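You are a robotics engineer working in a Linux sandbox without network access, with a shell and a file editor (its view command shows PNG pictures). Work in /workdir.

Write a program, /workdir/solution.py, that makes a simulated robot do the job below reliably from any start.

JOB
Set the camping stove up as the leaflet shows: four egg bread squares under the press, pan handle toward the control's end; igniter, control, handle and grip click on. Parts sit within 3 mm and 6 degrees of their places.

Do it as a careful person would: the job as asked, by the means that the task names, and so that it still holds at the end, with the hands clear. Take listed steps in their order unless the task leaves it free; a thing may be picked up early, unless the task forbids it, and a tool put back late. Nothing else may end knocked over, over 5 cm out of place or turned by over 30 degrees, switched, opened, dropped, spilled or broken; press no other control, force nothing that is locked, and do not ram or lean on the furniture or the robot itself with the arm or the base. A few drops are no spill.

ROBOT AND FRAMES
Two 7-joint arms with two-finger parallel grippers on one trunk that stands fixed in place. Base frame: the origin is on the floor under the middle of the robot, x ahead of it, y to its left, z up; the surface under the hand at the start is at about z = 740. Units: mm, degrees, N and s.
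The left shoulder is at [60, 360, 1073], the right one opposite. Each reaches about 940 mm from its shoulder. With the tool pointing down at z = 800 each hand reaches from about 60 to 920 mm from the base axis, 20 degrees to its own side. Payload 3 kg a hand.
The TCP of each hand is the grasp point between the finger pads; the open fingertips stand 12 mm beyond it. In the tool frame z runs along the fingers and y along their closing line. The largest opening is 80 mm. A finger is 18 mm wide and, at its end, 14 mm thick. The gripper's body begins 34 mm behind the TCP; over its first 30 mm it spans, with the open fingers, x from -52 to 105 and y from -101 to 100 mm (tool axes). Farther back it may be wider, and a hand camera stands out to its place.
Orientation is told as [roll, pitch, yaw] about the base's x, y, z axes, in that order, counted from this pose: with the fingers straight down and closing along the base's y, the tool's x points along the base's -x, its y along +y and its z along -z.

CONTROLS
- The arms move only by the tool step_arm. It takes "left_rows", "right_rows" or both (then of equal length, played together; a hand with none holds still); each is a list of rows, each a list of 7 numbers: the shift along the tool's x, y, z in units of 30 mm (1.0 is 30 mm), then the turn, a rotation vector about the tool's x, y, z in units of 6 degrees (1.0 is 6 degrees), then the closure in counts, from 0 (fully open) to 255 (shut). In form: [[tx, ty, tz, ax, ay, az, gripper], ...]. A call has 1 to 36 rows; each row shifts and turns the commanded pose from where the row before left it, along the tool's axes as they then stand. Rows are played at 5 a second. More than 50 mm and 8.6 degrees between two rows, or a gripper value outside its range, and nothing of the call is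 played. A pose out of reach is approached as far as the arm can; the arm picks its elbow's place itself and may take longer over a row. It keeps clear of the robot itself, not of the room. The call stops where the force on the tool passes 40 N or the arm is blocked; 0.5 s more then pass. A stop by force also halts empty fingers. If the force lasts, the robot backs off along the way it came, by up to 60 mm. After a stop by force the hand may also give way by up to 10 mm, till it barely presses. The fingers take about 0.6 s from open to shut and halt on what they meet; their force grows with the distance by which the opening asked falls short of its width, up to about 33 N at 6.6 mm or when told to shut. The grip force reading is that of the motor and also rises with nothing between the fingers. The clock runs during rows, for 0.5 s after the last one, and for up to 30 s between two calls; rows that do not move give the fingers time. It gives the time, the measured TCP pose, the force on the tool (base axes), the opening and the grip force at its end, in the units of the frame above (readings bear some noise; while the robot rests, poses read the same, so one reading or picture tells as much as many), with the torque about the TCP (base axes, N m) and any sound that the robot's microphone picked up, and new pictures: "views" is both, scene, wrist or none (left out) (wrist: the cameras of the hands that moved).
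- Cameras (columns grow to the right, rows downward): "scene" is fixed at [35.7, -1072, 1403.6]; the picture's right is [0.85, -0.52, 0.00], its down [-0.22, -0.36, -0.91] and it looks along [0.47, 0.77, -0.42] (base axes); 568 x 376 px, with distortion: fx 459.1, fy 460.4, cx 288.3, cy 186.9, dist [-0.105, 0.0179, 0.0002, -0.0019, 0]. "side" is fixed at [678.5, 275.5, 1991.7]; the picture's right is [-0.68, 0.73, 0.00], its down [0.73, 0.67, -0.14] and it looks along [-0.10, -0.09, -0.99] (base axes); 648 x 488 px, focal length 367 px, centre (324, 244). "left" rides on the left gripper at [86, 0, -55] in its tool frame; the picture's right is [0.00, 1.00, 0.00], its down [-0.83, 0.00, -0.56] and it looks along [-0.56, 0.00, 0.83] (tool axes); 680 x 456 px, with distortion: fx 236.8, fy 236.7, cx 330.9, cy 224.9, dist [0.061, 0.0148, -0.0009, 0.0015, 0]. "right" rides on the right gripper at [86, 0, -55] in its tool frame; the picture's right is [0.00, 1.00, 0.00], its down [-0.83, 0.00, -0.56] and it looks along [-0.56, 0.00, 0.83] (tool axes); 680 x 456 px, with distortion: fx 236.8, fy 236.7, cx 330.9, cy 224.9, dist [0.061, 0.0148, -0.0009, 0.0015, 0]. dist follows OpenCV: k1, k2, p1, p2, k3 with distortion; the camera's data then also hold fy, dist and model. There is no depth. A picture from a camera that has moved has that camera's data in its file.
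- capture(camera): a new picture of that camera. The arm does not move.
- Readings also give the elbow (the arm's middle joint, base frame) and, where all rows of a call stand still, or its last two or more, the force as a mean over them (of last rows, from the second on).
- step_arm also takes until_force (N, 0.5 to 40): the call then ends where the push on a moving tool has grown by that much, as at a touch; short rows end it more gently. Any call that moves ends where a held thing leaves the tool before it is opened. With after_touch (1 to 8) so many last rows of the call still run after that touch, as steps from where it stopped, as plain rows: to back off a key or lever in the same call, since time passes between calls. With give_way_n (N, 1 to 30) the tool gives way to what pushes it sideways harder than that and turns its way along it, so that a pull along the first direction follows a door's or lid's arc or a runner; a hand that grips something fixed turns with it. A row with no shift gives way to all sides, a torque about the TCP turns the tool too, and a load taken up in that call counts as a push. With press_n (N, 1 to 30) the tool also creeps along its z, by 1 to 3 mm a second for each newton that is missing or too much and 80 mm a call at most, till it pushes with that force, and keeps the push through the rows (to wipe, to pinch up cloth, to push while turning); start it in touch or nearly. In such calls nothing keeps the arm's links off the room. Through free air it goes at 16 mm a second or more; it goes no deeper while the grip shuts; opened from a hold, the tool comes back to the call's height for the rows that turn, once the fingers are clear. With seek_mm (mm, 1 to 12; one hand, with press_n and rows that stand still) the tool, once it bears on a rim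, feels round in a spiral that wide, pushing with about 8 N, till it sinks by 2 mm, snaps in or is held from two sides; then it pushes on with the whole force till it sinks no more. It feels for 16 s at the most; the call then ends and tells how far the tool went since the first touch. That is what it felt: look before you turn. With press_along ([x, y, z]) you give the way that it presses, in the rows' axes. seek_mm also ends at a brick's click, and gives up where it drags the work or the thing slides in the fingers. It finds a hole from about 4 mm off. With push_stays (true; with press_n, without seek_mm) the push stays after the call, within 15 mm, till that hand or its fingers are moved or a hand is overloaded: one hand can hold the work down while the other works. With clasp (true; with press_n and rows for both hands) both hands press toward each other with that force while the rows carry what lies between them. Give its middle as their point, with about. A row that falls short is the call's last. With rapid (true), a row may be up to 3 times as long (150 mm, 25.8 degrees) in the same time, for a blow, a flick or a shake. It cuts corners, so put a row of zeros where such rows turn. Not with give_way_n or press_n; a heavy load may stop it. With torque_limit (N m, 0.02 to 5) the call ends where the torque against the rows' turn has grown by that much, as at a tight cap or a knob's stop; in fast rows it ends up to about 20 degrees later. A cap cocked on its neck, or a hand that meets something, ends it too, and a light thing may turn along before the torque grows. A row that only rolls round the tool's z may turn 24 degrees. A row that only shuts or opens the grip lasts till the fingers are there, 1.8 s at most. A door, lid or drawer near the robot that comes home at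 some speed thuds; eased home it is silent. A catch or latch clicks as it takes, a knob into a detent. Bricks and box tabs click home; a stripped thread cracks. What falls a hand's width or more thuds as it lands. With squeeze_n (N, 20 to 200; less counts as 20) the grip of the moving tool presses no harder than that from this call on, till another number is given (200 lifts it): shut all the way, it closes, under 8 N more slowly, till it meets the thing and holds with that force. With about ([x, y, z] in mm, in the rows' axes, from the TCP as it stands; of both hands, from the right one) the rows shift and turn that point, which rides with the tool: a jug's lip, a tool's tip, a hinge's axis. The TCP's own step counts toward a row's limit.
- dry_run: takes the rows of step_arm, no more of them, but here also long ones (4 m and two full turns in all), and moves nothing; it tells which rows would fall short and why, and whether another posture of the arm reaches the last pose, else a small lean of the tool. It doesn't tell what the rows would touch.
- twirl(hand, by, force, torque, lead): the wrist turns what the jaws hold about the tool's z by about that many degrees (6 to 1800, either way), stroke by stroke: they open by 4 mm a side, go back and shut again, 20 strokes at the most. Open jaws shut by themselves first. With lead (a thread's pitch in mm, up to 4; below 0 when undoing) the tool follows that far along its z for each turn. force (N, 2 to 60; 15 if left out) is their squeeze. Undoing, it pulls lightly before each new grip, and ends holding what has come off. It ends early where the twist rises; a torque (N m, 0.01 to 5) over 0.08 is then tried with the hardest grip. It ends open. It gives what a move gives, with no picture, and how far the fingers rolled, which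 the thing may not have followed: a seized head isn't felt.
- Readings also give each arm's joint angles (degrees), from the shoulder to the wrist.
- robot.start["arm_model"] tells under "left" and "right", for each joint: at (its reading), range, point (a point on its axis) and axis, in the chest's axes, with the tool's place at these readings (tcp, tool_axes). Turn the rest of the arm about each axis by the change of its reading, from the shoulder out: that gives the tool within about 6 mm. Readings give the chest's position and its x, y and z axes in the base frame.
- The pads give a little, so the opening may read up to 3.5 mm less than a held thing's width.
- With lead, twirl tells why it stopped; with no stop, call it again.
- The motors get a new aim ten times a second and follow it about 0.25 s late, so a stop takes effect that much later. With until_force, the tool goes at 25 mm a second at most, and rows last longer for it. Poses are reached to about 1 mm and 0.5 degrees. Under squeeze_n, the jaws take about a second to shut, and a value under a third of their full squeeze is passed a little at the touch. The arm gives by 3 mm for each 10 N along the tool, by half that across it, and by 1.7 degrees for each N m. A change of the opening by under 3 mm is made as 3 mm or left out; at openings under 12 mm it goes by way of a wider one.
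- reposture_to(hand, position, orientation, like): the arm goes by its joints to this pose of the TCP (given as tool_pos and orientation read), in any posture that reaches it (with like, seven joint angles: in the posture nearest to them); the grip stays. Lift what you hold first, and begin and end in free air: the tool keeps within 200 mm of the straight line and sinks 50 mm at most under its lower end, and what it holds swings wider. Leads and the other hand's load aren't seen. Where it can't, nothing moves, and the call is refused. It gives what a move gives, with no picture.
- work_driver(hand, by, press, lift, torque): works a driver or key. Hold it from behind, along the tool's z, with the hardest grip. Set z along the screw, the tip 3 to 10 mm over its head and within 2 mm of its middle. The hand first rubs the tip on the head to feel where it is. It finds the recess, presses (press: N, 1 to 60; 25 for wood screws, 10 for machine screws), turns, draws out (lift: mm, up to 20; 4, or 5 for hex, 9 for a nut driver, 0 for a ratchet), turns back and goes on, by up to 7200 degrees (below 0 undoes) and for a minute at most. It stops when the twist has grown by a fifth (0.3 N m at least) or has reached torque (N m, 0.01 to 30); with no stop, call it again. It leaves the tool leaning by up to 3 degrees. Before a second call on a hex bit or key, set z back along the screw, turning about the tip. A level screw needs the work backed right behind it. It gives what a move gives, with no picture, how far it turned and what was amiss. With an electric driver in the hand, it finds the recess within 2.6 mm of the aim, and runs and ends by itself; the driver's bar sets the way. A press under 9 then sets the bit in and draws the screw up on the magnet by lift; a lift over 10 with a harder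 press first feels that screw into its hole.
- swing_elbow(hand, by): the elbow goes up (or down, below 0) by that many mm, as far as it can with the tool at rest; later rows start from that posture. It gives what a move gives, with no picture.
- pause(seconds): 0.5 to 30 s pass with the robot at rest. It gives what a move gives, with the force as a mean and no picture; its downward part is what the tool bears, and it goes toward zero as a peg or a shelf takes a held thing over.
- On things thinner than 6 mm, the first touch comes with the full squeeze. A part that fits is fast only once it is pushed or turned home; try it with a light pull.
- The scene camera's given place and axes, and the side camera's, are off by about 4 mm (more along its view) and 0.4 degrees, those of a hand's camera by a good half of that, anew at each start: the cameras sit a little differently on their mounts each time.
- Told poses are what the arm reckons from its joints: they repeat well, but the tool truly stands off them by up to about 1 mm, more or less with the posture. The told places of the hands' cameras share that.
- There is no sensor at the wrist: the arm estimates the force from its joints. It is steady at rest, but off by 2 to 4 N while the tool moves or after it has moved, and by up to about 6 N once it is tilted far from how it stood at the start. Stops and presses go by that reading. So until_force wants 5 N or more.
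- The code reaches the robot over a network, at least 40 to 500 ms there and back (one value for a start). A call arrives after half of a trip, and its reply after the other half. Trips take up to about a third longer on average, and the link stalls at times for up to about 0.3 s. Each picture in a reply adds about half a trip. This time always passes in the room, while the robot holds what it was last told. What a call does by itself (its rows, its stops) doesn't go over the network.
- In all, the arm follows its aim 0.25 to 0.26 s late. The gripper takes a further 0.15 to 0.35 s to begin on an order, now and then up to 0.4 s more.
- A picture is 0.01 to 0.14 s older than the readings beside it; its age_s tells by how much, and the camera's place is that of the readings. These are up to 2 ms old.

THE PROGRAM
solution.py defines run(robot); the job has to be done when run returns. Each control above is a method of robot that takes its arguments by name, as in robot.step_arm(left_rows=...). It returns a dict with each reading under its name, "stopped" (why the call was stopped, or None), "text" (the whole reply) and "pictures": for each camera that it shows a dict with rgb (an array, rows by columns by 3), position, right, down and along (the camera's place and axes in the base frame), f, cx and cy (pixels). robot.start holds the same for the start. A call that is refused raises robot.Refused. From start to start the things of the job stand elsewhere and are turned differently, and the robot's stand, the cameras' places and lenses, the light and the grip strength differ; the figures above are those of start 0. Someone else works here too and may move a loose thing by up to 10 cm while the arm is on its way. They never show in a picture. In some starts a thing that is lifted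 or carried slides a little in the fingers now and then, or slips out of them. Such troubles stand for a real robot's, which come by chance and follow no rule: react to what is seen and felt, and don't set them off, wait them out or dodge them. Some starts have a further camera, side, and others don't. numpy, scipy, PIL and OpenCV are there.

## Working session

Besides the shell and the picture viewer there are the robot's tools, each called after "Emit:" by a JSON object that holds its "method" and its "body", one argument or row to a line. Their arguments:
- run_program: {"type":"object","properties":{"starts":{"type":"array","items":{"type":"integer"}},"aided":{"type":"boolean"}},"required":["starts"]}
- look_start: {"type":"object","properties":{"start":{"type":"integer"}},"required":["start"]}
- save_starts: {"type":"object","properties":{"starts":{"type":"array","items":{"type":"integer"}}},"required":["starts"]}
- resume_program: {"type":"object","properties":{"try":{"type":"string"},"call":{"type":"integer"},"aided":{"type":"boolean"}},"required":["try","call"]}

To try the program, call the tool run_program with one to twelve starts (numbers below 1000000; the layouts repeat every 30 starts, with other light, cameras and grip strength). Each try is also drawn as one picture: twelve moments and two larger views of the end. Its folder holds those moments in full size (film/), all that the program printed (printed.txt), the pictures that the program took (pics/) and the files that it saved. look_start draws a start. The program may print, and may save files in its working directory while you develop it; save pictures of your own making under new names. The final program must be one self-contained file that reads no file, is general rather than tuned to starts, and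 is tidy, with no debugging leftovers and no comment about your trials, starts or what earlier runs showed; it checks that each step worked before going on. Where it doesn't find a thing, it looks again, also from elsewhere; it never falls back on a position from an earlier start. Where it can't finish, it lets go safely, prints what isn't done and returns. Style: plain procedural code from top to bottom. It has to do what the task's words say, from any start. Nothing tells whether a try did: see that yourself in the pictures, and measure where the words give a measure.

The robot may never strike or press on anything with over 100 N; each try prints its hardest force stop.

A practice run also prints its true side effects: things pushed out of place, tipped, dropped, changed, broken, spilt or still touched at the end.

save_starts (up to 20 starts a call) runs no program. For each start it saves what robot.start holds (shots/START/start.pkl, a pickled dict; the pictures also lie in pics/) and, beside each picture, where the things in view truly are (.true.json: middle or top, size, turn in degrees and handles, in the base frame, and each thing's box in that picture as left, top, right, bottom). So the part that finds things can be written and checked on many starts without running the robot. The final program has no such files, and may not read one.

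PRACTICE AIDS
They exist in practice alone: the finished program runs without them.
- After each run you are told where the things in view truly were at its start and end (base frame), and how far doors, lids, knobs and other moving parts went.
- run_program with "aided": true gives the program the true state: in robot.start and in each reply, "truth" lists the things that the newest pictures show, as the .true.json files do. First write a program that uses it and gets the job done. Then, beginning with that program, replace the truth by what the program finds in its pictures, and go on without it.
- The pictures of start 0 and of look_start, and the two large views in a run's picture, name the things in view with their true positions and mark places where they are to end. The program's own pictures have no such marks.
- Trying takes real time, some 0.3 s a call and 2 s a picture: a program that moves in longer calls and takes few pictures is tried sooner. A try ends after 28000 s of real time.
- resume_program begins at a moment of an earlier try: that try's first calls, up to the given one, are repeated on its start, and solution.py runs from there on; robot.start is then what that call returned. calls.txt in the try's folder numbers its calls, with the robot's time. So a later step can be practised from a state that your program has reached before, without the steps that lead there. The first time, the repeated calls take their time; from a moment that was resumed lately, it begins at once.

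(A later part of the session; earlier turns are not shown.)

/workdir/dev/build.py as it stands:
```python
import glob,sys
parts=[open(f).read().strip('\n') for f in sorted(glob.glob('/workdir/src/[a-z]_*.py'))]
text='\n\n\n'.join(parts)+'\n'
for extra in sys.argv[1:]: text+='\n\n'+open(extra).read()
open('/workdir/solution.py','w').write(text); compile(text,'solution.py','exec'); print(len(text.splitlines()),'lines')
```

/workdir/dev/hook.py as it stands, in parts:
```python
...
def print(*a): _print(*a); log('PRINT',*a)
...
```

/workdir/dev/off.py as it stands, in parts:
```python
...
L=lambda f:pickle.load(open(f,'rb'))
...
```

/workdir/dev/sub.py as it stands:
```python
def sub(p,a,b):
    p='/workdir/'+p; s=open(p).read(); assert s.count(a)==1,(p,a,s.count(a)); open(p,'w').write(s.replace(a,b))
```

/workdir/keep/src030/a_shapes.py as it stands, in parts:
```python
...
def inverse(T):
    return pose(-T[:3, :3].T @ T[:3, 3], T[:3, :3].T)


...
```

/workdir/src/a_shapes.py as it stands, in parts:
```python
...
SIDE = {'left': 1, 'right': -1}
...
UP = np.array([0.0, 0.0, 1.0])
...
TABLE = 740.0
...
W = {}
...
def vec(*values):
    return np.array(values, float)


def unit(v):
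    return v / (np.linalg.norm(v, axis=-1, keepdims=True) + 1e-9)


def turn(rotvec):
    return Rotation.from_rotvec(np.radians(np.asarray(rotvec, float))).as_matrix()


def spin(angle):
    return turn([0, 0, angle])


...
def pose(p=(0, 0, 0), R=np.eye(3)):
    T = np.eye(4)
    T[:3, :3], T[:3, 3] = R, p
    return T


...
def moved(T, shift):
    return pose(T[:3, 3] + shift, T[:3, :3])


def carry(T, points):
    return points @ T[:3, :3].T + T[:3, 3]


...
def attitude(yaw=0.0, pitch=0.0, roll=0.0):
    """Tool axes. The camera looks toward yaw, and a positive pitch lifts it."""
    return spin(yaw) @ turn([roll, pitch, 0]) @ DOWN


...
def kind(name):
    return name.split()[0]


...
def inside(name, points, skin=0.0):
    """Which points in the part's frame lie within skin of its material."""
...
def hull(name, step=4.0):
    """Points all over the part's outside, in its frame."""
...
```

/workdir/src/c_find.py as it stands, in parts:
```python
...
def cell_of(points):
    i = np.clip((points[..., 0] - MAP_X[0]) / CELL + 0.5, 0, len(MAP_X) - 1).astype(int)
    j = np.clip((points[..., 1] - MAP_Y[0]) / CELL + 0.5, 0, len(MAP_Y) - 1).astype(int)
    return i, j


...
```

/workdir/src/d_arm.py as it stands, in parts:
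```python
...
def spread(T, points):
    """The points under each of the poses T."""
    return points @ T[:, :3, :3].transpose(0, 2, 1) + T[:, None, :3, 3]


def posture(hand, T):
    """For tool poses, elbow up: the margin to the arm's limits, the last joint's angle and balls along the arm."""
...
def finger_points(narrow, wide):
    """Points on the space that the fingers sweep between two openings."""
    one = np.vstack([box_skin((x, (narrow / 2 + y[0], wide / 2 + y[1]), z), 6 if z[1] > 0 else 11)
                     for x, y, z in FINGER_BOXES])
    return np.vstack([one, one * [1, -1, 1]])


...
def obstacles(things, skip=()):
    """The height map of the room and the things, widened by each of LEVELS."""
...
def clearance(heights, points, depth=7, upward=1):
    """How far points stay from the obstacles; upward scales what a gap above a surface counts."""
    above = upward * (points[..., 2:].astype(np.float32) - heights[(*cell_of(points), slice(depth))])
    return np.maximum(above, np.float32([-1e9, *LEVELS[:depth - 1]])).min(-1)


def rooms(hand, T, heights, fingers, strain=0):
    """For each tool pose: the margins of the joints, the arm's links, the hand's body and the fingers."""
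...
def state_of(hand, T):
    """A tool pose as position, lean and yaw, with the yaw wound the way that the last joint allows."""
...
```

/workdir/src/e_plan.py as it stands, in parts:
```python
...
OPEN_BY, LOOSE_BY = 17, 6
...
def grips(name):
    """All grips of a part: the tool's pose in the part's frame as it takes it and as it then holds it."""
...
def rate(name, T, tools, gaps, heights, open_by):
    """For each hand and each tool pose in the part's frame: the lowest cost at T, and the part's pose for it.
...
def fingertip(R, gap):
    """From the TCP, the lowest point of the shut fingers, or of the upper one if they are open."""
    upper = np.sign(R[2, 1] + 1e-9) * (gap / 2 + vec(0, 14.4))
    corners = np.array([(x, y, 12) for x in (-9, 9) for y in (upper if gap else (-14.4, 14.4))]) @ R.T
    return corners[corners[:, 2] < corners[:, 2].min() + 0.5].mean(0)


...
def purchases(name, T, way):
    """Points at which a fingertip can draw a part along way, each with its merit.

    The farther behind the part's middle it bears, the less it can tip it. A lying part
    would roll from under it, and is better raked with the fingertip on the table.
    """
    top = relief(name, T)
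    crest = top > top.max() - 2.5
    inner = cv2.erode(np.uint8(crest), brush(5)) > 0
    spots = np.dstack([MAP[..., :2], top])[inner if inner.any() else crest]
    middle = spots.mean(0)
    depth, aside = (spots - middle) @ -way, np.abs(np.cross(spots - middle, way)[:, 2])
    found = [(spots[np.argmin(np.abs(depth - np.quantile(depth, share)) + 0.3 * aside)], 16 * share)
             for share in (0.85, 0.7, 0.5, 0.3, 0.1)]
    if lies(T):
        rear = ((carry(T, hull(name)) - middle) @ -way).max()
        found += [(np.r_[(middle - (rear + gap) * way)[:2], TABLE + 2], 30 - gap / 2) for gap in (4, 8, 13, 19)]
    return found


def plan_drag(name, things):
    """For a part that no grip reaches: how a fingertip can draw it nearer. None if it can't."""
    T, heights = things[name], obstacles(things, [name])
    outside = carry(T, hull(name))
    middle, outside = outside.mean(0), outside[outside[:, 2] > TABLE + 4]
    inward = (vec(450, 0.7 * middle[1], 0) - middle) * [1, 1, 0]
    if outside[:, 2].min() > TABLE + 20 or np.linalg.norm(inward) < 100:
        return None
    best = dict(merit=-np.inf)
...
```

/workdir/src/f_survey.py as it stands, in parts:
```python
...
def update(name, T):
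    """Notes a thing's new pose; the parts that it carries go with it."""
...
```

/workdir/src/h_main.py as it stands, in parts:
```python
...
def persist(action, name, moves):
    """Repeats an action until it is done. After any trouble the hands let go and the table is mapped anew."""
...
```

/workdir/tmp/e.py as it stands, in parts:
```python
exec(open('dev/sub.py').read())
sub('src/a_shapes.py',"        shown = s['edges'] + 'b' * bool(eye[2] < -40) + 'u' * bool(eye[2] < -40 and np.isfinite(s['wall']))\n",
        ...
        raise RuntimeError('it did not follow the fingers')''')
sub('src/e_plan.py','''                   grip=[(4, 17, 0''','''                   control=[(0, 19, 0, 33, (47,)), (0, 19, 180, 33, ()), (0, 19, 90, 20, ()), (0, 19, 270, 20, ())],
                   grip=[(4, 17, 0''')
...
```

```bash
cd /workdir && python3 - <<'E'
s=open('src/e_plan.py').read()
i=s.index('def plan_drag(name, things):')
s=s[:i]+'''def escapes(name, things):
    """The strokes along which a part can slide, each with its merit, in lists from the best to the last resort.

    One list leads toward the robot, the other to where a grip serves.
    """
    T, heights = things[name], obstacles(things, [name])
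    beneath = obstacles(things, [name, 'handle']) if 'handle' in W['fitted'] else heights
    outside = carry(T, hull(name))
    middle, outside = outside.mean(0), outside[outside[:, 2] > TABLE + 4]
    options = grips(kind(name))
    taken, gaps, price = (np.array([grip[key] for grip in options]) for key in ('take', 'gap', 'price'))
    inward = (vec(450, 0.7 * middle[1], 0) - middle) * [1, 1, 0]
    nearer, clearer = [], []
    for bearing in (0, -25, 25, -60, 60, -90, 90, -120, 120, -150, 150, 180):
        shifts = np.arange(0, 91, 10)[:, None] * (spin(bearing) @ unit(inward))
        free = (clearance(beneath, outside + shifts[:, None], 4).min(1) >= 0) & (middle[0] + shifts[:, 0] > 360)
        shifts = shifts[np.cumprod(free) > 0]
        if len(shifts) > 2:
            if abs(bearing) <= 60 and np.linalg.norm(inward) > 100:
                nearer.append((-abs(bearing) / 20, shifts))
            cost = (rate(kind(name), moved(T, shifts[-1]), taken, gaps, heights, OPEN_BY)[0] + price).min()
            clearer += [(-cost / 2, shifts)] if np.isfinite(cost) else []
    clearer = sorted(clearer, key=lambda escape: -escape[0])[:4]
    within_reach = np.isfinite(rate(kind(name), T, taken, gaps, obstacles({}), OPEN_BY)[0]).any()
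    return [clearer, nearer] if within_reach else [nearer, clearer]


def best_stroke(name, things, shifts, hand, gap, leaning):
    """How a fingertip best draws a part through as many of the shifts as it can, with the wrist toward leaning."""
    T, heights, way = things[name], obstacles(things, [name]), unit(shifts[-1])
    axis = np.cross(UP, unit(leaning * [1, 1, 0]))
    leans = np.array([pose(-fingertip(R, gap), R) for angle in (0, 15, 20, 24, 28, 32, 36) for yaw in range(0, 360, 8)
                      for R in [turn(axis * angle) @ attitude(yaw)]])
    fingers, best = finger_points(gap, gap), dict(merit=-np.inf)
    for spot, worth in purchases(name, T, way):
        poses = leans + pose(spot) - np.eye(4)
        poses = poses[posture(hand, poses)[0] >= 0]
        points = spread(poses, fingers)
        raking = spot[2] < TABLE + 4
        low = raking | (points[..., 2] < spot[2] - 2)
        poses = poses[~(inside(name, carry(inverse(T), points), 2) & low).any(1)]
        strokes = np.zeros(len(poses), int)
        for k, shift in enumerate(shifts):
            going = np.flatnonzero(strokes == k)
            joints, links, body, tips = rooms(hand, poses[going] + pose(shift) - np.eye(4), heights, fingers).T
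            strokes[going[(joints >= 0) & (links >= 0) & (body >= 4) & (tips >= 2.5)]] += 1
        askew = np.abs(way @ poses[:, :3, :2]).min(1)
        merit = strokes + worth + 5 * poses[:, 2, 2] ** 2 - gap / 20 - 15 * raking * askew
        for k in np.flatnonzero(strokes > 2):
            if merit[k] > best['merit']:
                best = dict(merit=merit[k], hand=hand, gap=gap, start=poses[k], shift=shifts[strokes[k] - 1])
    return best


def plan_drag(name, things):
    """For a part that no grip reaches: how a fingertip can draw it to a better place. None if it can't."""
    place = things[name][:3, 3]
    for ways in escapes(name, things) if place[2] < TABLE + 35 else ():
        for aslant in (None, 0, -60, 60):
            best = dict(merit=-np.inf)
            for hand, (merit, shifts), gap in itertools.product(SIDE, ways, (0, 20, 27, 32)):
                leaning = W['shoulder'][hand] - place if aslant is None else spin(aslant) @ shifts[-1]
                stroke = best_stroke(name, things, shifts, hand, gap, leaning)
                best = max(best, stroke | dict(merit=stroke['merit'] + merit), key=lambda either: either['merit'])
            if 'hand' in best:
                return best
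    return None
'''
open('src/e_plan.py','w').write(s)
E
python3 dev/build.py; cat > tmp/f12.py <<'E'
exec(open('/workdir/dev/off.py').read())
for f,name in (('041_start19/w094','bread 4'),('039_start17/w007','igniter'),('039_start14/w007','stand')):
    W.update(L(f'runs/{f}.pkl')); t=time.time(); print([[(round(m,1),s[-1].round()[:2].tolist()) for m,s in l] for l in escapes(name,W['things'])],round(time.time()-t))
    r=plan_drag(name,W['things']); print(name,r and (r['hand'],r['gap'],state_of(r['hand'],r['start']),r['shift']),round(time.time()-t))
E
python3 tmp/f12.py
```

```text
1991 lines
[[(np.float64(-0.2), [88.0, -18.0]), (np.float64(-0.6), [-60.0, -67.0]), (np.float64(-0.9), [85.0, 28.0]), (np.float64(-1.2), [-88.0, -21.0])], [(0.0, [-88.0, 18.0]), (-1.2, [-40.0, 30.0]), (-1.2, [-88.0, -21.0]), (-3.0, [-9.0, 28.0]), (-3.0, [-60.0, -67.0])]] 1
bread 4 None 38
[[(0.0, [-89.0, 13.0]), (-1.2, [-75.0, 49.0]), (-1.2, [-38.0, -12.0]), (-3.0, [-11.0, 28.0]), (-3.0, [-25.0, -31.0])], [(np.float64(-0.7), [-89.0, 13.0]), (np.float64(-2.7), [-75.0, 49.0]), (np.float64(-3.2), [-38.0, -12.0])]] 0
igniter ('right', 0, array([ 901.06, -195.56,  759.35,    4.87,  -23.5 ,  -88.  ]), array([-49.49,   7.1 ,   0.  ])) 7
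[[(0.0, [-86.0, -26.0]), (-1.2, [-89.0, 13.0]), (-1.2, [-67.0, -60.0]), (-3.0, [-15.0, 14.0]), (-3.0, [-21.0, -88.0])], [(np.float64(-0.0), [-86.0, -26.0]), (np.float64(-0.0), [-21.0, -88.0]), (np.float64(-0.1), [-67.0, -60.0]), (np.float64(-0.1), [-89.0, 13.0])]] 0
stand ('left', 0, array([910.36, 403.12, 802.15,   2.16, -19.88,  16.  ]), array([-89.08,  12.85,   0.  ])) 8
```

```bash
cd /workdir && cat > tmp/f13.py <<'E'
exec(open('/workdir/dev/off.py').read())
W.update(L('runs/041_start19/w094.pkl')); name='bread 4'; T=W['things'][name]; H=obstacles(W['things'],[name])
np.set_printoptions(linewidth=220)
i,j=cell_of(T[:3,3]); print((H[i-16:i+17:2,j-24:j+25:2,0]-740).astype(int))
print(carry(W['things']['handle'],vec(115,0,0)))
sh=escapes(name,W['things'])[0][1][1]; way=unit(sh[-1])
for spot,_ in purchases(name,T,way):
    axis=np.cross(UP,way); P=np.array([pose(spot-fingertip(R,0),R) for a in(15,28,36) for yaw in range(0,360,8) for R in[turn(axis*a)@attitude(yaw)]])
    r=rooms('right',P,H,finger_points(0,0)); ok=(r[:,0]>=0)&(r[:,1]>=0); print(spot,ok.sum(),r[ok,2].max(),r[ok,3].max(),P[0,:3,2])
E
python3 tmp/f13.py
```

```text
[[  0   0   0   0   0   0   0   0   0   0   0   0   0   0   0   0   0   0   0   0   0   0   0   0   0]
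 [  0   0   0   0   0   0   0   0   0   0   0   0   0   0   0   0   0   0   0   0   0   0   0   0   0]
 [  0   0   0   0   0   0   0   0   0   0   0   0   0   0   0   0   0   0   0   0   0   0   0   0   0]
 [  0   0   0   0   0   0   0   0   0   0   0   0   0   0   0   0   0   0   0   0   0   0   0   0   0]
 [  0   0   0   0   0   0   0   0   0   0   0   0   0   0   0   0 145 145 145 145 145 145 145 145 145]
 [  0   0   0   0   0   0   0   0   0   0   0   0 145 145 145 145 145 145 145 145 145 145 145 145 145]
 [  0   0   0   0   0   0   0   0   0   0   0   0 145 145 145 145 145 145 145 145 145 145 145 145 145]
 [  0   0   0   0   0   0   0   0   0   0   0   0 145 145 145 145 145 145 145 145 145 145 145 145 145]
 [  0   0   0   0   0   0   0   0   0   0   0   0 145 145 145 145 145 145 145 145 145 145 145 145 145]
 [  0   0   0   0   0   0   0   0   0   0   0   0   0   0   0   0   0   0   0   0   0   0   0   0   0]
 [  0   0   0   0   0   0   0   0   0   0   0   0   0   0   0   0   0   0   0   0   0   0   0   0   0]
 [  0   0   0   0   0   0   0   0   0   0   0   0   0   0   0   0   0   0   0   0   0   0   0   0   0]
 [  0   0   0   0   0   0   0   0   0   0   0   0   0   0   0   0   0   0   0   0   0   0   0   0   0]
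 [  0   0   0   0   0   0   0   0   0   0   0   0   0   0   0   0   0   0   0   0   0   0   0   0   0]
 [  0   0   0   0   0   0   0   0   0   0   0   0   0   0   0   0   0   0   0   0   0   0   0   0   0]
 [  0   0   0   0   0   0   0   0   0   0   0   0   0   0   0   0   0   0   0   0   0   0   0   0   0]
 [  0   0   0   0   0   0   0   0   0   0   0   0   0   0   0   0   0   0   0   0   0   0   0   0   0]]
[ 622.73 -123.44  871.6 ]Traceback (most recent call last):
  File "/workdir/tmp/f13.py", line 9, in <module>
    r=rooms('right',P,H,finger_points(0,0)); ok=(r[:,0]>=0)&(r[:,1]>=0); print(spot,ok.sum(),r[ok,2].max(),r[ok,3].max(),P[0,:3,2])
                                                                                             ~~~~~~~~~~~^^
    return umr_maximum(a, axis, None, out, keepdims, initial, where)
ValueError: zero-size array to reduction operation maximum which has no identity
```

```bash
cd /workdir && sed -i '/^i,j=cell_of/d; s/ok=(r\[:,0\]>=0)&(r\[:,1\]>=0); print.*/print(spot,[r[k*45:k*45+45].max(0).round().tolist() for k in range(3)])/' tmp/f13.py && python3 tmp/f13.py
```

```text
[ 622.73 -123.44  871.6 ]
[ 637.5 -112.5  757.4] [[-1.0, 57.0, -1.0, -1.0], [-6.0, 40.0, -1.0, -1.0], [-2.0, 52.0, -1.0, -1.0]]
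[ 635.  -117.5  757.4] [[-2.0, 57.0, -1.0, -1.0], [-6.0, 42.0, -1.0, -1.0], [-2.0, 53.0, -1.0, -1.0]]
[ 630.  -122.5  757.4] [[-2.0, 57.0, -1.0, -1.0], [-6.0, 43.0, -1.0, -1.0], [-2.0, 53.0, -1.0, -1.0]]
[ 625.  -130.   757.4] [[-3.0, 57.0, -1.0, -1.0], [-5.0, 45.0, -1.0, -1.0], [-1.0, 54.0, -1.0, -1.0]]
[ 620.  -135.   757.4] [[-3.0, 57.0, -1.0, -1.0], [-5.0, 46.0, -1.0, -1.0], [-1.0, 54.0, -1.0, -1.0]]
```

```bash
cd /workdir && python3 - <<'E'
exec(open('dev/sub.py').read())
sub('src/e_plan.py',"""             for share in (0.85, 0.7, 0.5, 0.3, 0.1)]
""","""             for share in (0.85, 0.7, 0.5, 0.3, 0.1)]
    if kind(name) == 'bread':
        found += [(spots[np.argmax(side * np.cross(spots, way)[:, 2] - 0.3 * abs(depth))], 0) for side in (-1, 1)]
""")
E
python3 dev/build.py; sed -i "s/,('039_start17.*:$/,):/" tmp/f12.py; python3 tmp/f12.py
```

```text
1993 lines
[[(np.float64(-0.2), [88.0, -18.0]), (np.float64(-0.6), [-60.0, -67.0]), (np.float64(-0.9), [85.0, 28.0]), (np.float64(-1.2), [-88.0, -21.0])], [(0.0, [-88.0, 18.0]), (-1.2, [-40.0, 30.0]), (-1.2, [-88.0, -21.0]), (-3.0, [-9.0, 28.0]), (-3.0, [-60.0, -67.0])]] 1
bread 4 ('right', 0, array([ 626.17, -158.17,  773.03,    7.24,   35.27,  -16.  ]), array([ 78.37, -16.08,   0.  ])) 11
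```

```bash
cd /workdir; ls; wc -l src/*.py; ls runs | tail -8
```

```text
dev
keep
pics
runs
shots
show_truth.py
solution.py
src
start0
tmp
  235 src/a_shapes.py
  209 src/b_look.py
  220 src/c_find.py
  280 src/d_arm.py
  301 src/e_plan.py
  213 src/f_survey.py
  208 src/g_job.py
  319 src/h_main.py
 1985 total
040_start16
040_start6
041_start18
041_start19
041_start31
041_start33
041_start38
041_start40
```

```bash
cd /workdir; cat src/h_main.py
```

```text
# ---------------------------------------------------------------- fitting a part

# Past these parts little shows of what carries them: the changes that count not at all, and in full.
DOUBT = dict(pan=(1, 2.5), bread=(2.3, 5), press=(1, 2.5))


def sight_carrier(name, view):
    """Measures anew the thing on which a part is centred."""
    carrier, load = SEATS[name][0], W['load']
    known, others = W['things'][carrier], besides(carrier) + ([(name, view['tool'] @ load['held'])] if load else [])
    for slack in (2.5, 10):
        T = measure(carrier, known, [view], slack, others)
        if T is not None:
            change = np.linalg.norm((T - known) * [40, 40, 0, 1])
            trust = ramp(change, *DOUBT[kind(name)]) if kind(name) in DOUBT else 1
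            return update(carrier, known + trust * (T - known))
    raise RuntimeError(f'the {carrier} is no longer where it was')


def hold_pan_down(hand, at_tool):
    """The other hand leans on the pan, which the push on its tab would tip."""
    spot, room = brace(hand, at_tool, obstacles(W['things']))
    if room < 7:
        raise RuntimeError('the other hand has no room to hold the pan')
    set_gap(partner(hand), 0)
    travel(partner(hand), moved(spot, HOVER))
    if lower(partner(hand), moved(spot, -2 * UP), 6) > 8:
        raise RuntimeError('the other hand did not reach the floor of the pan')
    rest(partner(hand), 6, press_n=20, press_along=downward(partner(hand)), push_stays=True)


def push_home(name, hand, at_tool):
    """Lowers a part into its socket, feeling for it if need be, and presses until it clicks if it should."""
    W['clicked'] = False
    if lower(hand, moved(at_tool, -2 * UP), 6) > 5.3:
        rest(hand, 3, press_n=12, press_along=downward(hand, 0), seek_mm=5)
    if tool(hand)[2, 3] - at_tool[2, 3] > 3.3 and not W['clicked']:
        raise RuntimeError('it did not go into its place')
    for force in (10, 15, 20, 25, 30) if name in CLICKS else ():
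        if not W['clicked']:
            rest(hand, 6, press_n=force, press_along=downward(hand))
    if name in CLICKS and not W['clicked']:
        raise RuntimeError('it did not click')


def misfit(name):
    """A part's shift from its seat, in the seat's axes, and its turn."""
    miss = inverse(seat(name)) @ W['things'][name]
    period = 360 if name == 'control' else PERIOD[kind(name)]
    return miss[:2, 3], wrap(heading(miss[:3, 0]), period) if period else 0.0


def rise_over(T, hand):
    """Takes the camera straight above T, from where the errors of a part's edges cancel."""
    leans = [(yaw, pitch) for yaw in (-90, 90, 0, 180) for pitch in (20, 12, 28)]
    poses = np.array([T @ pose(230 * UP - attitude(*lean) @ LENS, attitude(*lean)) for lean in leans])
    cost = (np.linalg.norm(poses - tool(hand), axis=(1, 2)) + 1000 * (posture(hand, poses)[0] < 5)
            + [400 * (yaw % 180 == 0) + 25 * abs(pitch - 20) for yaw, pitch in leans])
    travel(hand, poses[np.argmin(cost)])


def inspect(name, hand):
    """Measures a part that has been let go of, and what it is centred on."""
    if name in ('pan', 'press'):
        rise_over(W['things'][name], hand)
    view = look(hand)
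    sight_carrier(name, view)
    seen = measure(name, W['things'][name], [view])
    if seen is None:
        raise RuntimeError('it is not where it was put')
    update(name, seen)


def reseat(name, aim):
    """Lifts a part by a hair, sets it down at aim and returns the hand that did it."""
    T = W['things'][name]
    turned = variants(name, aim if PERIOD[name] else pose(aim[:3, 3], T[:3, :3]))
    change = turned[np.argmin(np.linalg.norm(turned - T, axis=(1, 2)))] @ inverse(T)
    held_by = 'grip' if name == 'press' and 'grip' in W['fitted'] else name
    step = plan(held_by, W['things'], change @ W['things'][held_by])
    if step is None or not step['final']:
        raise RuntimeError('no hand can get at it')
    hand, start = step['hand'], step['source'] @ step['take']
    get_ready(hand, step['gap'] + OPEN_BY)
    travel(hand, moved(start, HOVER))
    end = change @ step['source'] @ inverse(close_on(held_by, step, step['source']))
    move(hand, moved(start, 6 * UP), moved(end, 6 * UP), pace=2)
    move(hand, moved(end, -1.5 * UP), pace=2, until_force=6)
    set_gap(hand, opening(hand) + 1.6 * LOOSE_BY)
    update(name, change @ T)
    rise(hand)
    return hand


def nudge(name, hand, outward):
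    """Pushes a bread out to its place with one pad, while the other finger hangs outside the pan."""
    place = seat(name)
    along = place[:3, :3] @ outward
    near_face = (carry(inverse(place) @ W['things'][name], hull(name)) @ outward).min()
    end = place[:3, 3] + (39.4 - SHAPES['bread'][0]['a']) * along + 19 * UP
    poses = np.array([pose(end, attitude(heading(along) + yaw, pitch)) for yaw in (-90, 90) for pitch in (0, 10, -10)])
    joints, links, body, _ = rooms(hand, poses, obstacles(W['things']), finger_points(80, 80)).T
    cost = np.linalg.norm(poses[:, :3, :3] - tool(hand)[:3, :3], axis=(1, 2)) + 30 * poses[:, 2, 2]
    cost[(joints < 2) | (links < 0) | (body < 5)] = np.inf
    if not np.isfinite(cost).any():
        raise RuntimeError('the hand has no room to push it into place')
    end = poses[np.argmin(cost)]
    start = moved(end, (near_face + SHAPES['bread'][0]['a'] - 2.5) * along)
    set_gap(hand, 80)
    travel(hand, moved(start, HOVER))
    if lower(hand, start, 5) > 2:
        raise RuntimeError('the fingers met something on their way down')
    move(hand, end, pace=1.5)
    move(hand, moved(end, -3 * along), moved(end, HOVER - 3 * along), pace=10)
    W['things'][name] = moved(W['things'][name], ((place - W['things'][name])[:3, 3] @ along) * along)
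    inspect(name, hand)


def draw_back(name, hand):
    """Slides a bread that lies too far out back to its place, with the shut fingers on its top."""
    T, R = W['things'][name], attitude(state_of(hand, tool(hand))[5])
    start = pose(T[:3, 3] + height(name) * UP - fingertip(R, 0), R)
    drag(name, dict(hand=hand, gap=0, start=start, shift=(seat(name) - T)[:3, 3] * [1, 1, 0]))


def square_bread(name, hand):
    outward = np.sign(SEATS[name][1][:2])
    for attempt in range(6):
        shift, angle = misfit(name)
        axis = np.argmin(shift * outward)
        if (shift * outward)[axis] < -1 - 0.2 * attempt or abs(angle) > 3:
            nudge(name, hand, np.eye(3)[axis] * outward[axis])
        elif np.linalg.norm(shift) > 1.8 + 0.15 * attempt:
            draw_back(name, hand)
        else:
            return


def sits_within(name, slack, twist):
    shift, angle = misfit(name)
    return np.linalg.norm(shift) < slack and abs(angle) < twist


def square_up(name, slack, twist):
    """Sets a part down anew while it sits off its place, each time allowing for the last miss."""
    allowance = np.zeros(3)
    for attempt in range(3):
        if sits_within(name, slack + 0.2 * attempt, twist * (1 + 0.2 * attempt)):
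            return
        inspect(name, reseat(name, seat(name) @ flat(*allowance[:2], 0, allowance[2])))
        allowance -= 0.5 * np.hstack(misfit(name))


def install(name, step):
    """Puts the load in its place, lets go and tells whether it sits well."""
    hand, part = step['hand'], kind(name)
    offset = inverse(seat(name)) @ step['target']
    if part == 'bread':
        # A finger doesn't fit between a bread in its place and the wall, so it is set down short of it.
        closing = np.abs((offset @ step['hold'])[:3, 1]).round()
        offset = moved(offset, -(0.8 + 3.7 * closing) * np.sign(SEATS[name][1]) * [1, 1, 0])
    sight_carrier(name, carry_to(seat(name) @ offset))
    at_tool = set_level(seat(name) @ offset)
    if part == 'handle':
        hold_pan_down(hand, at_tool)
        view = look(hand)
        check_load(view)
        sight_carrier(name, view)
        at_tool = set_level(seat(name) @ offset)
    if part in SOCKETS:
        push_home(name, hand, at_tool)
    elif lower(hand, moved(at_tool, -(0.3 if part == 'bread' else 3) * UP), 5) > 7:
        raise RuntimeError('it met something on its way down')
    release(seat(name) @ offset, WIDTH[part] + 4.5 if part == 'bread' else None)
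    if part in CLICKS:
        W['fitted'].append(name)
    if part == 'handle':
        rise(partner(hand))
        park(partner(hand))
    if part in CLICKS:
        return
    inspect(name, hand)
    if part == 'bread':
        square_bread(name, hand)
    elif sits_within(name, 6, 10):
        square_up(name, *dict(press=(1.6, 2), pan=(1.9, 2)).get(name, (2, 3.5)))
    if sits_within(name, 2.6, 5):
        W['fitted'].append(name)


# ---------------------------------------------------------------- the job

# The steps that may shift what lies under them: that thing, and the shift and turn that it may have.
RECHECKS = {'handle': ('pan', 1.3, 0.7), 'bread 4': ('pan', 2.2, 1.2), 'grip': ('press', 1.7, 3)}


def pick_bread(name):
    """Gives the name of the next bread to the loose one that is easiest to fetch."""
    things = W['things']
    loose = [other for other in things if kind(other) == 'bread' and other not in W['fitted']]
    steps = [plan(other, things, seat(name)) for other in loose]
    inside_pan = [things[other][2, 3] > TABLE + 80 for other in loose]
    if loose:
        best = loose[np.argmin([(step['cost'] if step else 999) - 1000 * there for step, there in zip(steps, inside_pan)])]
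        T = things.pop(best)
        if name in things:
            things[best] = things[name]
        things[name] = T


def advance(name):
    """Makes the next move with a part and tells whether it is in its place."""
    if name in W['fitted']:
        return True
    if kind(name) == 'bread':
        pick_bread(name)
    if name not in W['things'] or 'stove' not in W['fitted']:
        raise RuntimeError('it is nowhere to be seen')
    if not shift_part(name):
        raise RuntimeError('no hand can get at it')
    return name in W['fitted']


def shift_part(name, avoid=None):
    """Makes the best move with a part: to its place, to a layover or just nearer. False if there is none."""
    step = plan(name, W['things'], seat(name), avoid)
    if step is None:
        step = plan_drag(name, W['things'])
        if step is not None:
            drag(name, step)
        return step is not None
    W['trying'] = [(step['hand'], step[place] @ step[grip]) for place, grip in (('source', 'take'), ('target', 'hold'))
                   if step[place] is not None]
    if take(name, step):
        if step['final']:
            install(name, step)
        elif step['target'] is None:
            set_down(hand_over(grips(kind(name))))
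        else:
            set_down(step['target'])
    return True


def make_way(_):
    """Moves a part into the open that the growing stove would shut in; tells whether none is left."""
    later = dict(W['things'])
    finished = {name: seat(name) for name in SEATS}
    for name in SEATS:
        if name in later and name not in W['fitted'] and kind(name) in ('handle', 'bread', 'press', 'grip'):
            step = plan(name, later, seat(name))
            if (step is None or not step['final']) and shift_part(name, obstacles(finished)):
                return False
        later[name] = finished[name]
    return True


def recheck(name):
    """Measures the thing onto which a part went, and sets it right if it has shifted."""
    carrier, slack, twist = RECHECKS[name]
    hand = min(SIDE, key=lambda either: apart(tool(either), W['things'][carrier]))
    park(partner(hand))
    inspect(carrier, hand)
    square_up(carrier, slack, twist)
    return True


def let_go():
    """Lifts both hands clear, and sets what one still holds back down where it was taken."""
    load = W['load']
    for hand in SIDE:
        if tool(hand)[2, 3] < 960:
            if not load or load['hand'] != hand:
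                set_gap(hand, opening(hand) + 1.6 * LOOSE_BY)
            rise(hand, min(960 - tool(hand)[2, 3], 50) * UP)
    if load and W['load']:
        hand = load['hand']
        park(partner(hand))
        travel(hand, moved(load['way_out'], HOVER), carry(load['held'], hull(load['name'], 8)))
        lower(hand, load['way_out'], 5)
        release(load['way_out'] @ load['held'])


def persist(action, name, moves):
    """Repeats an action until it is done. After any trouble the hands let go and the table is mapped anew."""
    W['failed'] = []
    for _ in range(moves):
        W['trying'] = []
        try:
            if W['unsure']:
                let_go()
                survey()
                W['unsure'] = False
            if action(name):
                return True
        except RuntimeError as trouble:
            print(f'{name}: {trouble}')
            W['failed'] += W['trying']
            W['unsure'] = True
    return False


def withdraw(_):
    for hand in SIDE:
        park(hand)
    return True


def run(robot):
    begin(robot)
    for name in SEATS:
        if name in ('bowl', 'stand'):
            persist(make_way, 'making way', 12)
        if not persist(advance, name, 12):
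            break
        if name in RECHECKS:
            persist(recheck, name, 2)
    persist(withdraw, 'withdrawing', 3)
    left = [name for name in SEATS if name not in W['fitted'] or not sits_within(name, 3, 6)]
    print('Not done: ' + ', '.join(left) if left else 'The stove is set up.')
```

```bash
cd /workdir; python3 - <<'E'
exec(open('dev/sub.py').read())
sub('src/h_main.py',"persist(advance, name, 12)","persist(advance, name, 18)")
E
python3 dev/build.py dev/hook.py; wc -l solution.py; cat dev/hook.py | head -80
```

```text
2089 lines
2089 solution.py
# ---- dev logging
import sys,pickle,time,traceback
np.set_printoptions(suppress=True,precision=1,linewidth=200)
_LOG=open('log.txt','w',buffering=1); _N=[0]
_NAMES={'camping stove':'stove','drip bowl':'bowl','burner base':'base','flame ring':'ring','flame cover':'cover','pot stand':'stand','griddle pan':'pan','egg bread square':'bread','bread press':'press','igniter':'igniter','gas control':'control','griddle handle':'handle','press grip':'grip'}
_print=print
def print(*a): _print(*a); log('PRINT',*a)
def log(*a): _print(f"{W.get('last',{}).get('t',0):6.1f}",*a,file=_LOG)
def _true(name,T=None):
    tr=W['last'].get('truth') or []
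    if isinstance(tr,dict): tr=tr['things']
    c=[t for t in tr if _NAMES.get(t['name'])==kind(name)]
    if not c: return ''
    if T is None: return str([(t['centre'],t['yaw'],t['tilt'],t['foot_top_z']) for t in c])
    m=carry(T,vec(*{'stove':(0,7,0),'pan':(16.5,0,0),'handle':(51.5,0,0),'igniter':(0,0,12)}.get(name,(0,0,0))))
    t=min(c,key=lambda t:np.linalg.norm(m[:2]-t['centre'][:2])); per=360 if name=='control' else PERIOD[kind(name)]
    return f"| err {m[:2]-t['centre'][:2]} z {T[2,3]-t['foot_top_z'][0]:.1f} yaw {wrap(heading(T[:3,0])-t['yaw'],per) if per else 0:.1f} truetilt {t['tilt']}"
def _p(T): return f"{T[:3,3]} y{heading(T[:3,0]):.1f} t{tilt(T):.1f}"
def _wrap(name,after):
    f=globals()[name]
    def g(*a,**k):
        r=f(*a,**k); after(r,*a,**k); return r
    globals()[name]=g
_send=send
def send(hand,rows,**o):
    try: return _send(hand,rows,**o)
    finally:
        r=W['last']
        if o or r['stopped'] or r.get('heard') or len(rows)==1: log('   ',hand[0],len(rows),{k:v for k,v in o.items() if k!='press_along'} or '',r[hand+'_tool_pos'],'F',r[hand+'_force'],'gap',r[hand+'_finger_gap'],r[hand+'_grasp_force'],f"el{np.linalg.norm(r[hand+'_elbow']-posture(hand,tool(hand)[None])[2][0,-1]):.0f}",r.get('heard') or '',str(r['stopped'] or '')[:110])
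def _look(v,hand):
    _N[0]+=1; v['n']=_N[0]; pickle.dump(dict({k:v[k] for k in('f','fy','cx','cy','dist','at','tool','hand')},jpg=cv2.imencode('.jpg',v['rgb'],[1,95])[1],gap=opening(hand),things=dict(W['things']),load=W['load'],truth=W['last'].get('truth')),open(f'v{_N[0]:03d}.pkl','wb'))
_wrap('look',_look)
def _fit(r,name,T,views,span,*a,**k):
    if not _SURV[0]: log('  fit',name,'v',[v.get('n') for v in views],f's={r[1]:.2f}','d',r[0][:3,3]-T[:3,3],Rotation.from_matrix(r[0][:3,:3]@T[:3,:3].T).as_rotvec(degrees=True),_true(name,r[0]))
_wrap('fit',_fit)
_wrap('inspect',lambda r,name,hand: log('MISFIT',name,*np.round(np.hstack(misfit(name)),1)))
_cl=check_load
def check_load(view):
    ld=W['load']; before=ld['held'].copy(); log('  load',ld['name'],'prior',_true(ld['name'],view['tool']@before),'gap',opening(ld['hand'])); return _cl(view)
def _plan(r,name,things,*a,**k):
    if things is W['things']: log('PLAN',name,r and (r['hand'],'final' if r['final'] else 'layover',f"c{r['cost']:.1f}",'take',state_of(r['hand'],r['source']@r['take']),'put',r['target'] is not None and state_of(r['hand'],r['target']@r['hold'])))
_wrap('plan',_plan)
_wrap('plan_drag',lambda r,name,things: log('DRAG',name,r and (r['hand'],state_of(r['hand'],r['start']),r['shift'])))
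_le=lift_elbow
def lift_elbow(hand):
    el=lambda: round(np.linalg.norm(W['last'][hand+'_elbow']-posture(hand,tool(hand)[None])[2][0,-1])); a=el(); y=W['last'][hand+'_elbow'][1]; j=W['last'][hand+'_joint angles'][2]; p=tool(hand); _le(hand)
    if a>35 or j!=W['last'][hand+'_joint angles'][2]: log('REPOSTURE',hand,a,el(),'j3',j,W['last'][hand+'_joint angles'][2],'moved',round(np.linalg.norm((tool(hand)-p)[:3,3]),1),'y',y,tool(hand)[:3,3].round(),W['last']['stopped'] or '')
_wrap('oriented',lambda r,n,T,vs: n=='igniter' and tilt(T)>45 and log('   pin','same' if r is T else 'FLIPPED',[(round(float(pin_contrast(v,r)),2),round(float(pin_contrast(v,r@pose(24*UP,turn([180,0,0])))),2)) for v in best_views(vs,T)]))
_S=[0]
def _survey(r):
    _S[0]+=1
    log('SURVEY missing',[n for n in SEATS if n not in W['things']],'; '.join(f'{n} {T[:2,3].round()}' for n,T in W['things'].items() if n not in W['fitted'][1:]))
    pickle.dump({k:W[k] for k in('room','walls','things','fitted','lens','shoulder')},open(f'w{_N[0]:03d}.pkl','wb'))
_wrap('survey',_survey)
_sv=survey
def survey():
    if _S[0]>=MAX_SURVEYS: raise SystemError('too many surveys')
    _SURV[0]=1
    try: _sv()
    finally: _SURV[0]=0
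_SURV=[0]
MAX_SURVEYS=4
if 'run' in globals():
    _run=run
    def run(robot):
        t0=time.time()
        try: _run(robot)
        except SystemError: print('gave up (dev limit)')
        except Exception: log(traceback.format_exc()); raise
        finally: log('END real',round(time.time()-t0),'cpu',round(time.process_time()))
def _judge():
    if not W['last'].get('truth'): return
    seen={}
    for cam in('scene','side'):
        try: tr=W['robot'].capture(camera=cam)['truth']
        except Exception: continue
        for t in (tr['things'] if isinstance(tr,dict) else tr):
            if t['name'] in _NAMES: seen[t['name'],tuple(t['centre'])]=t
    P=[]
    for t in seen.values():
```

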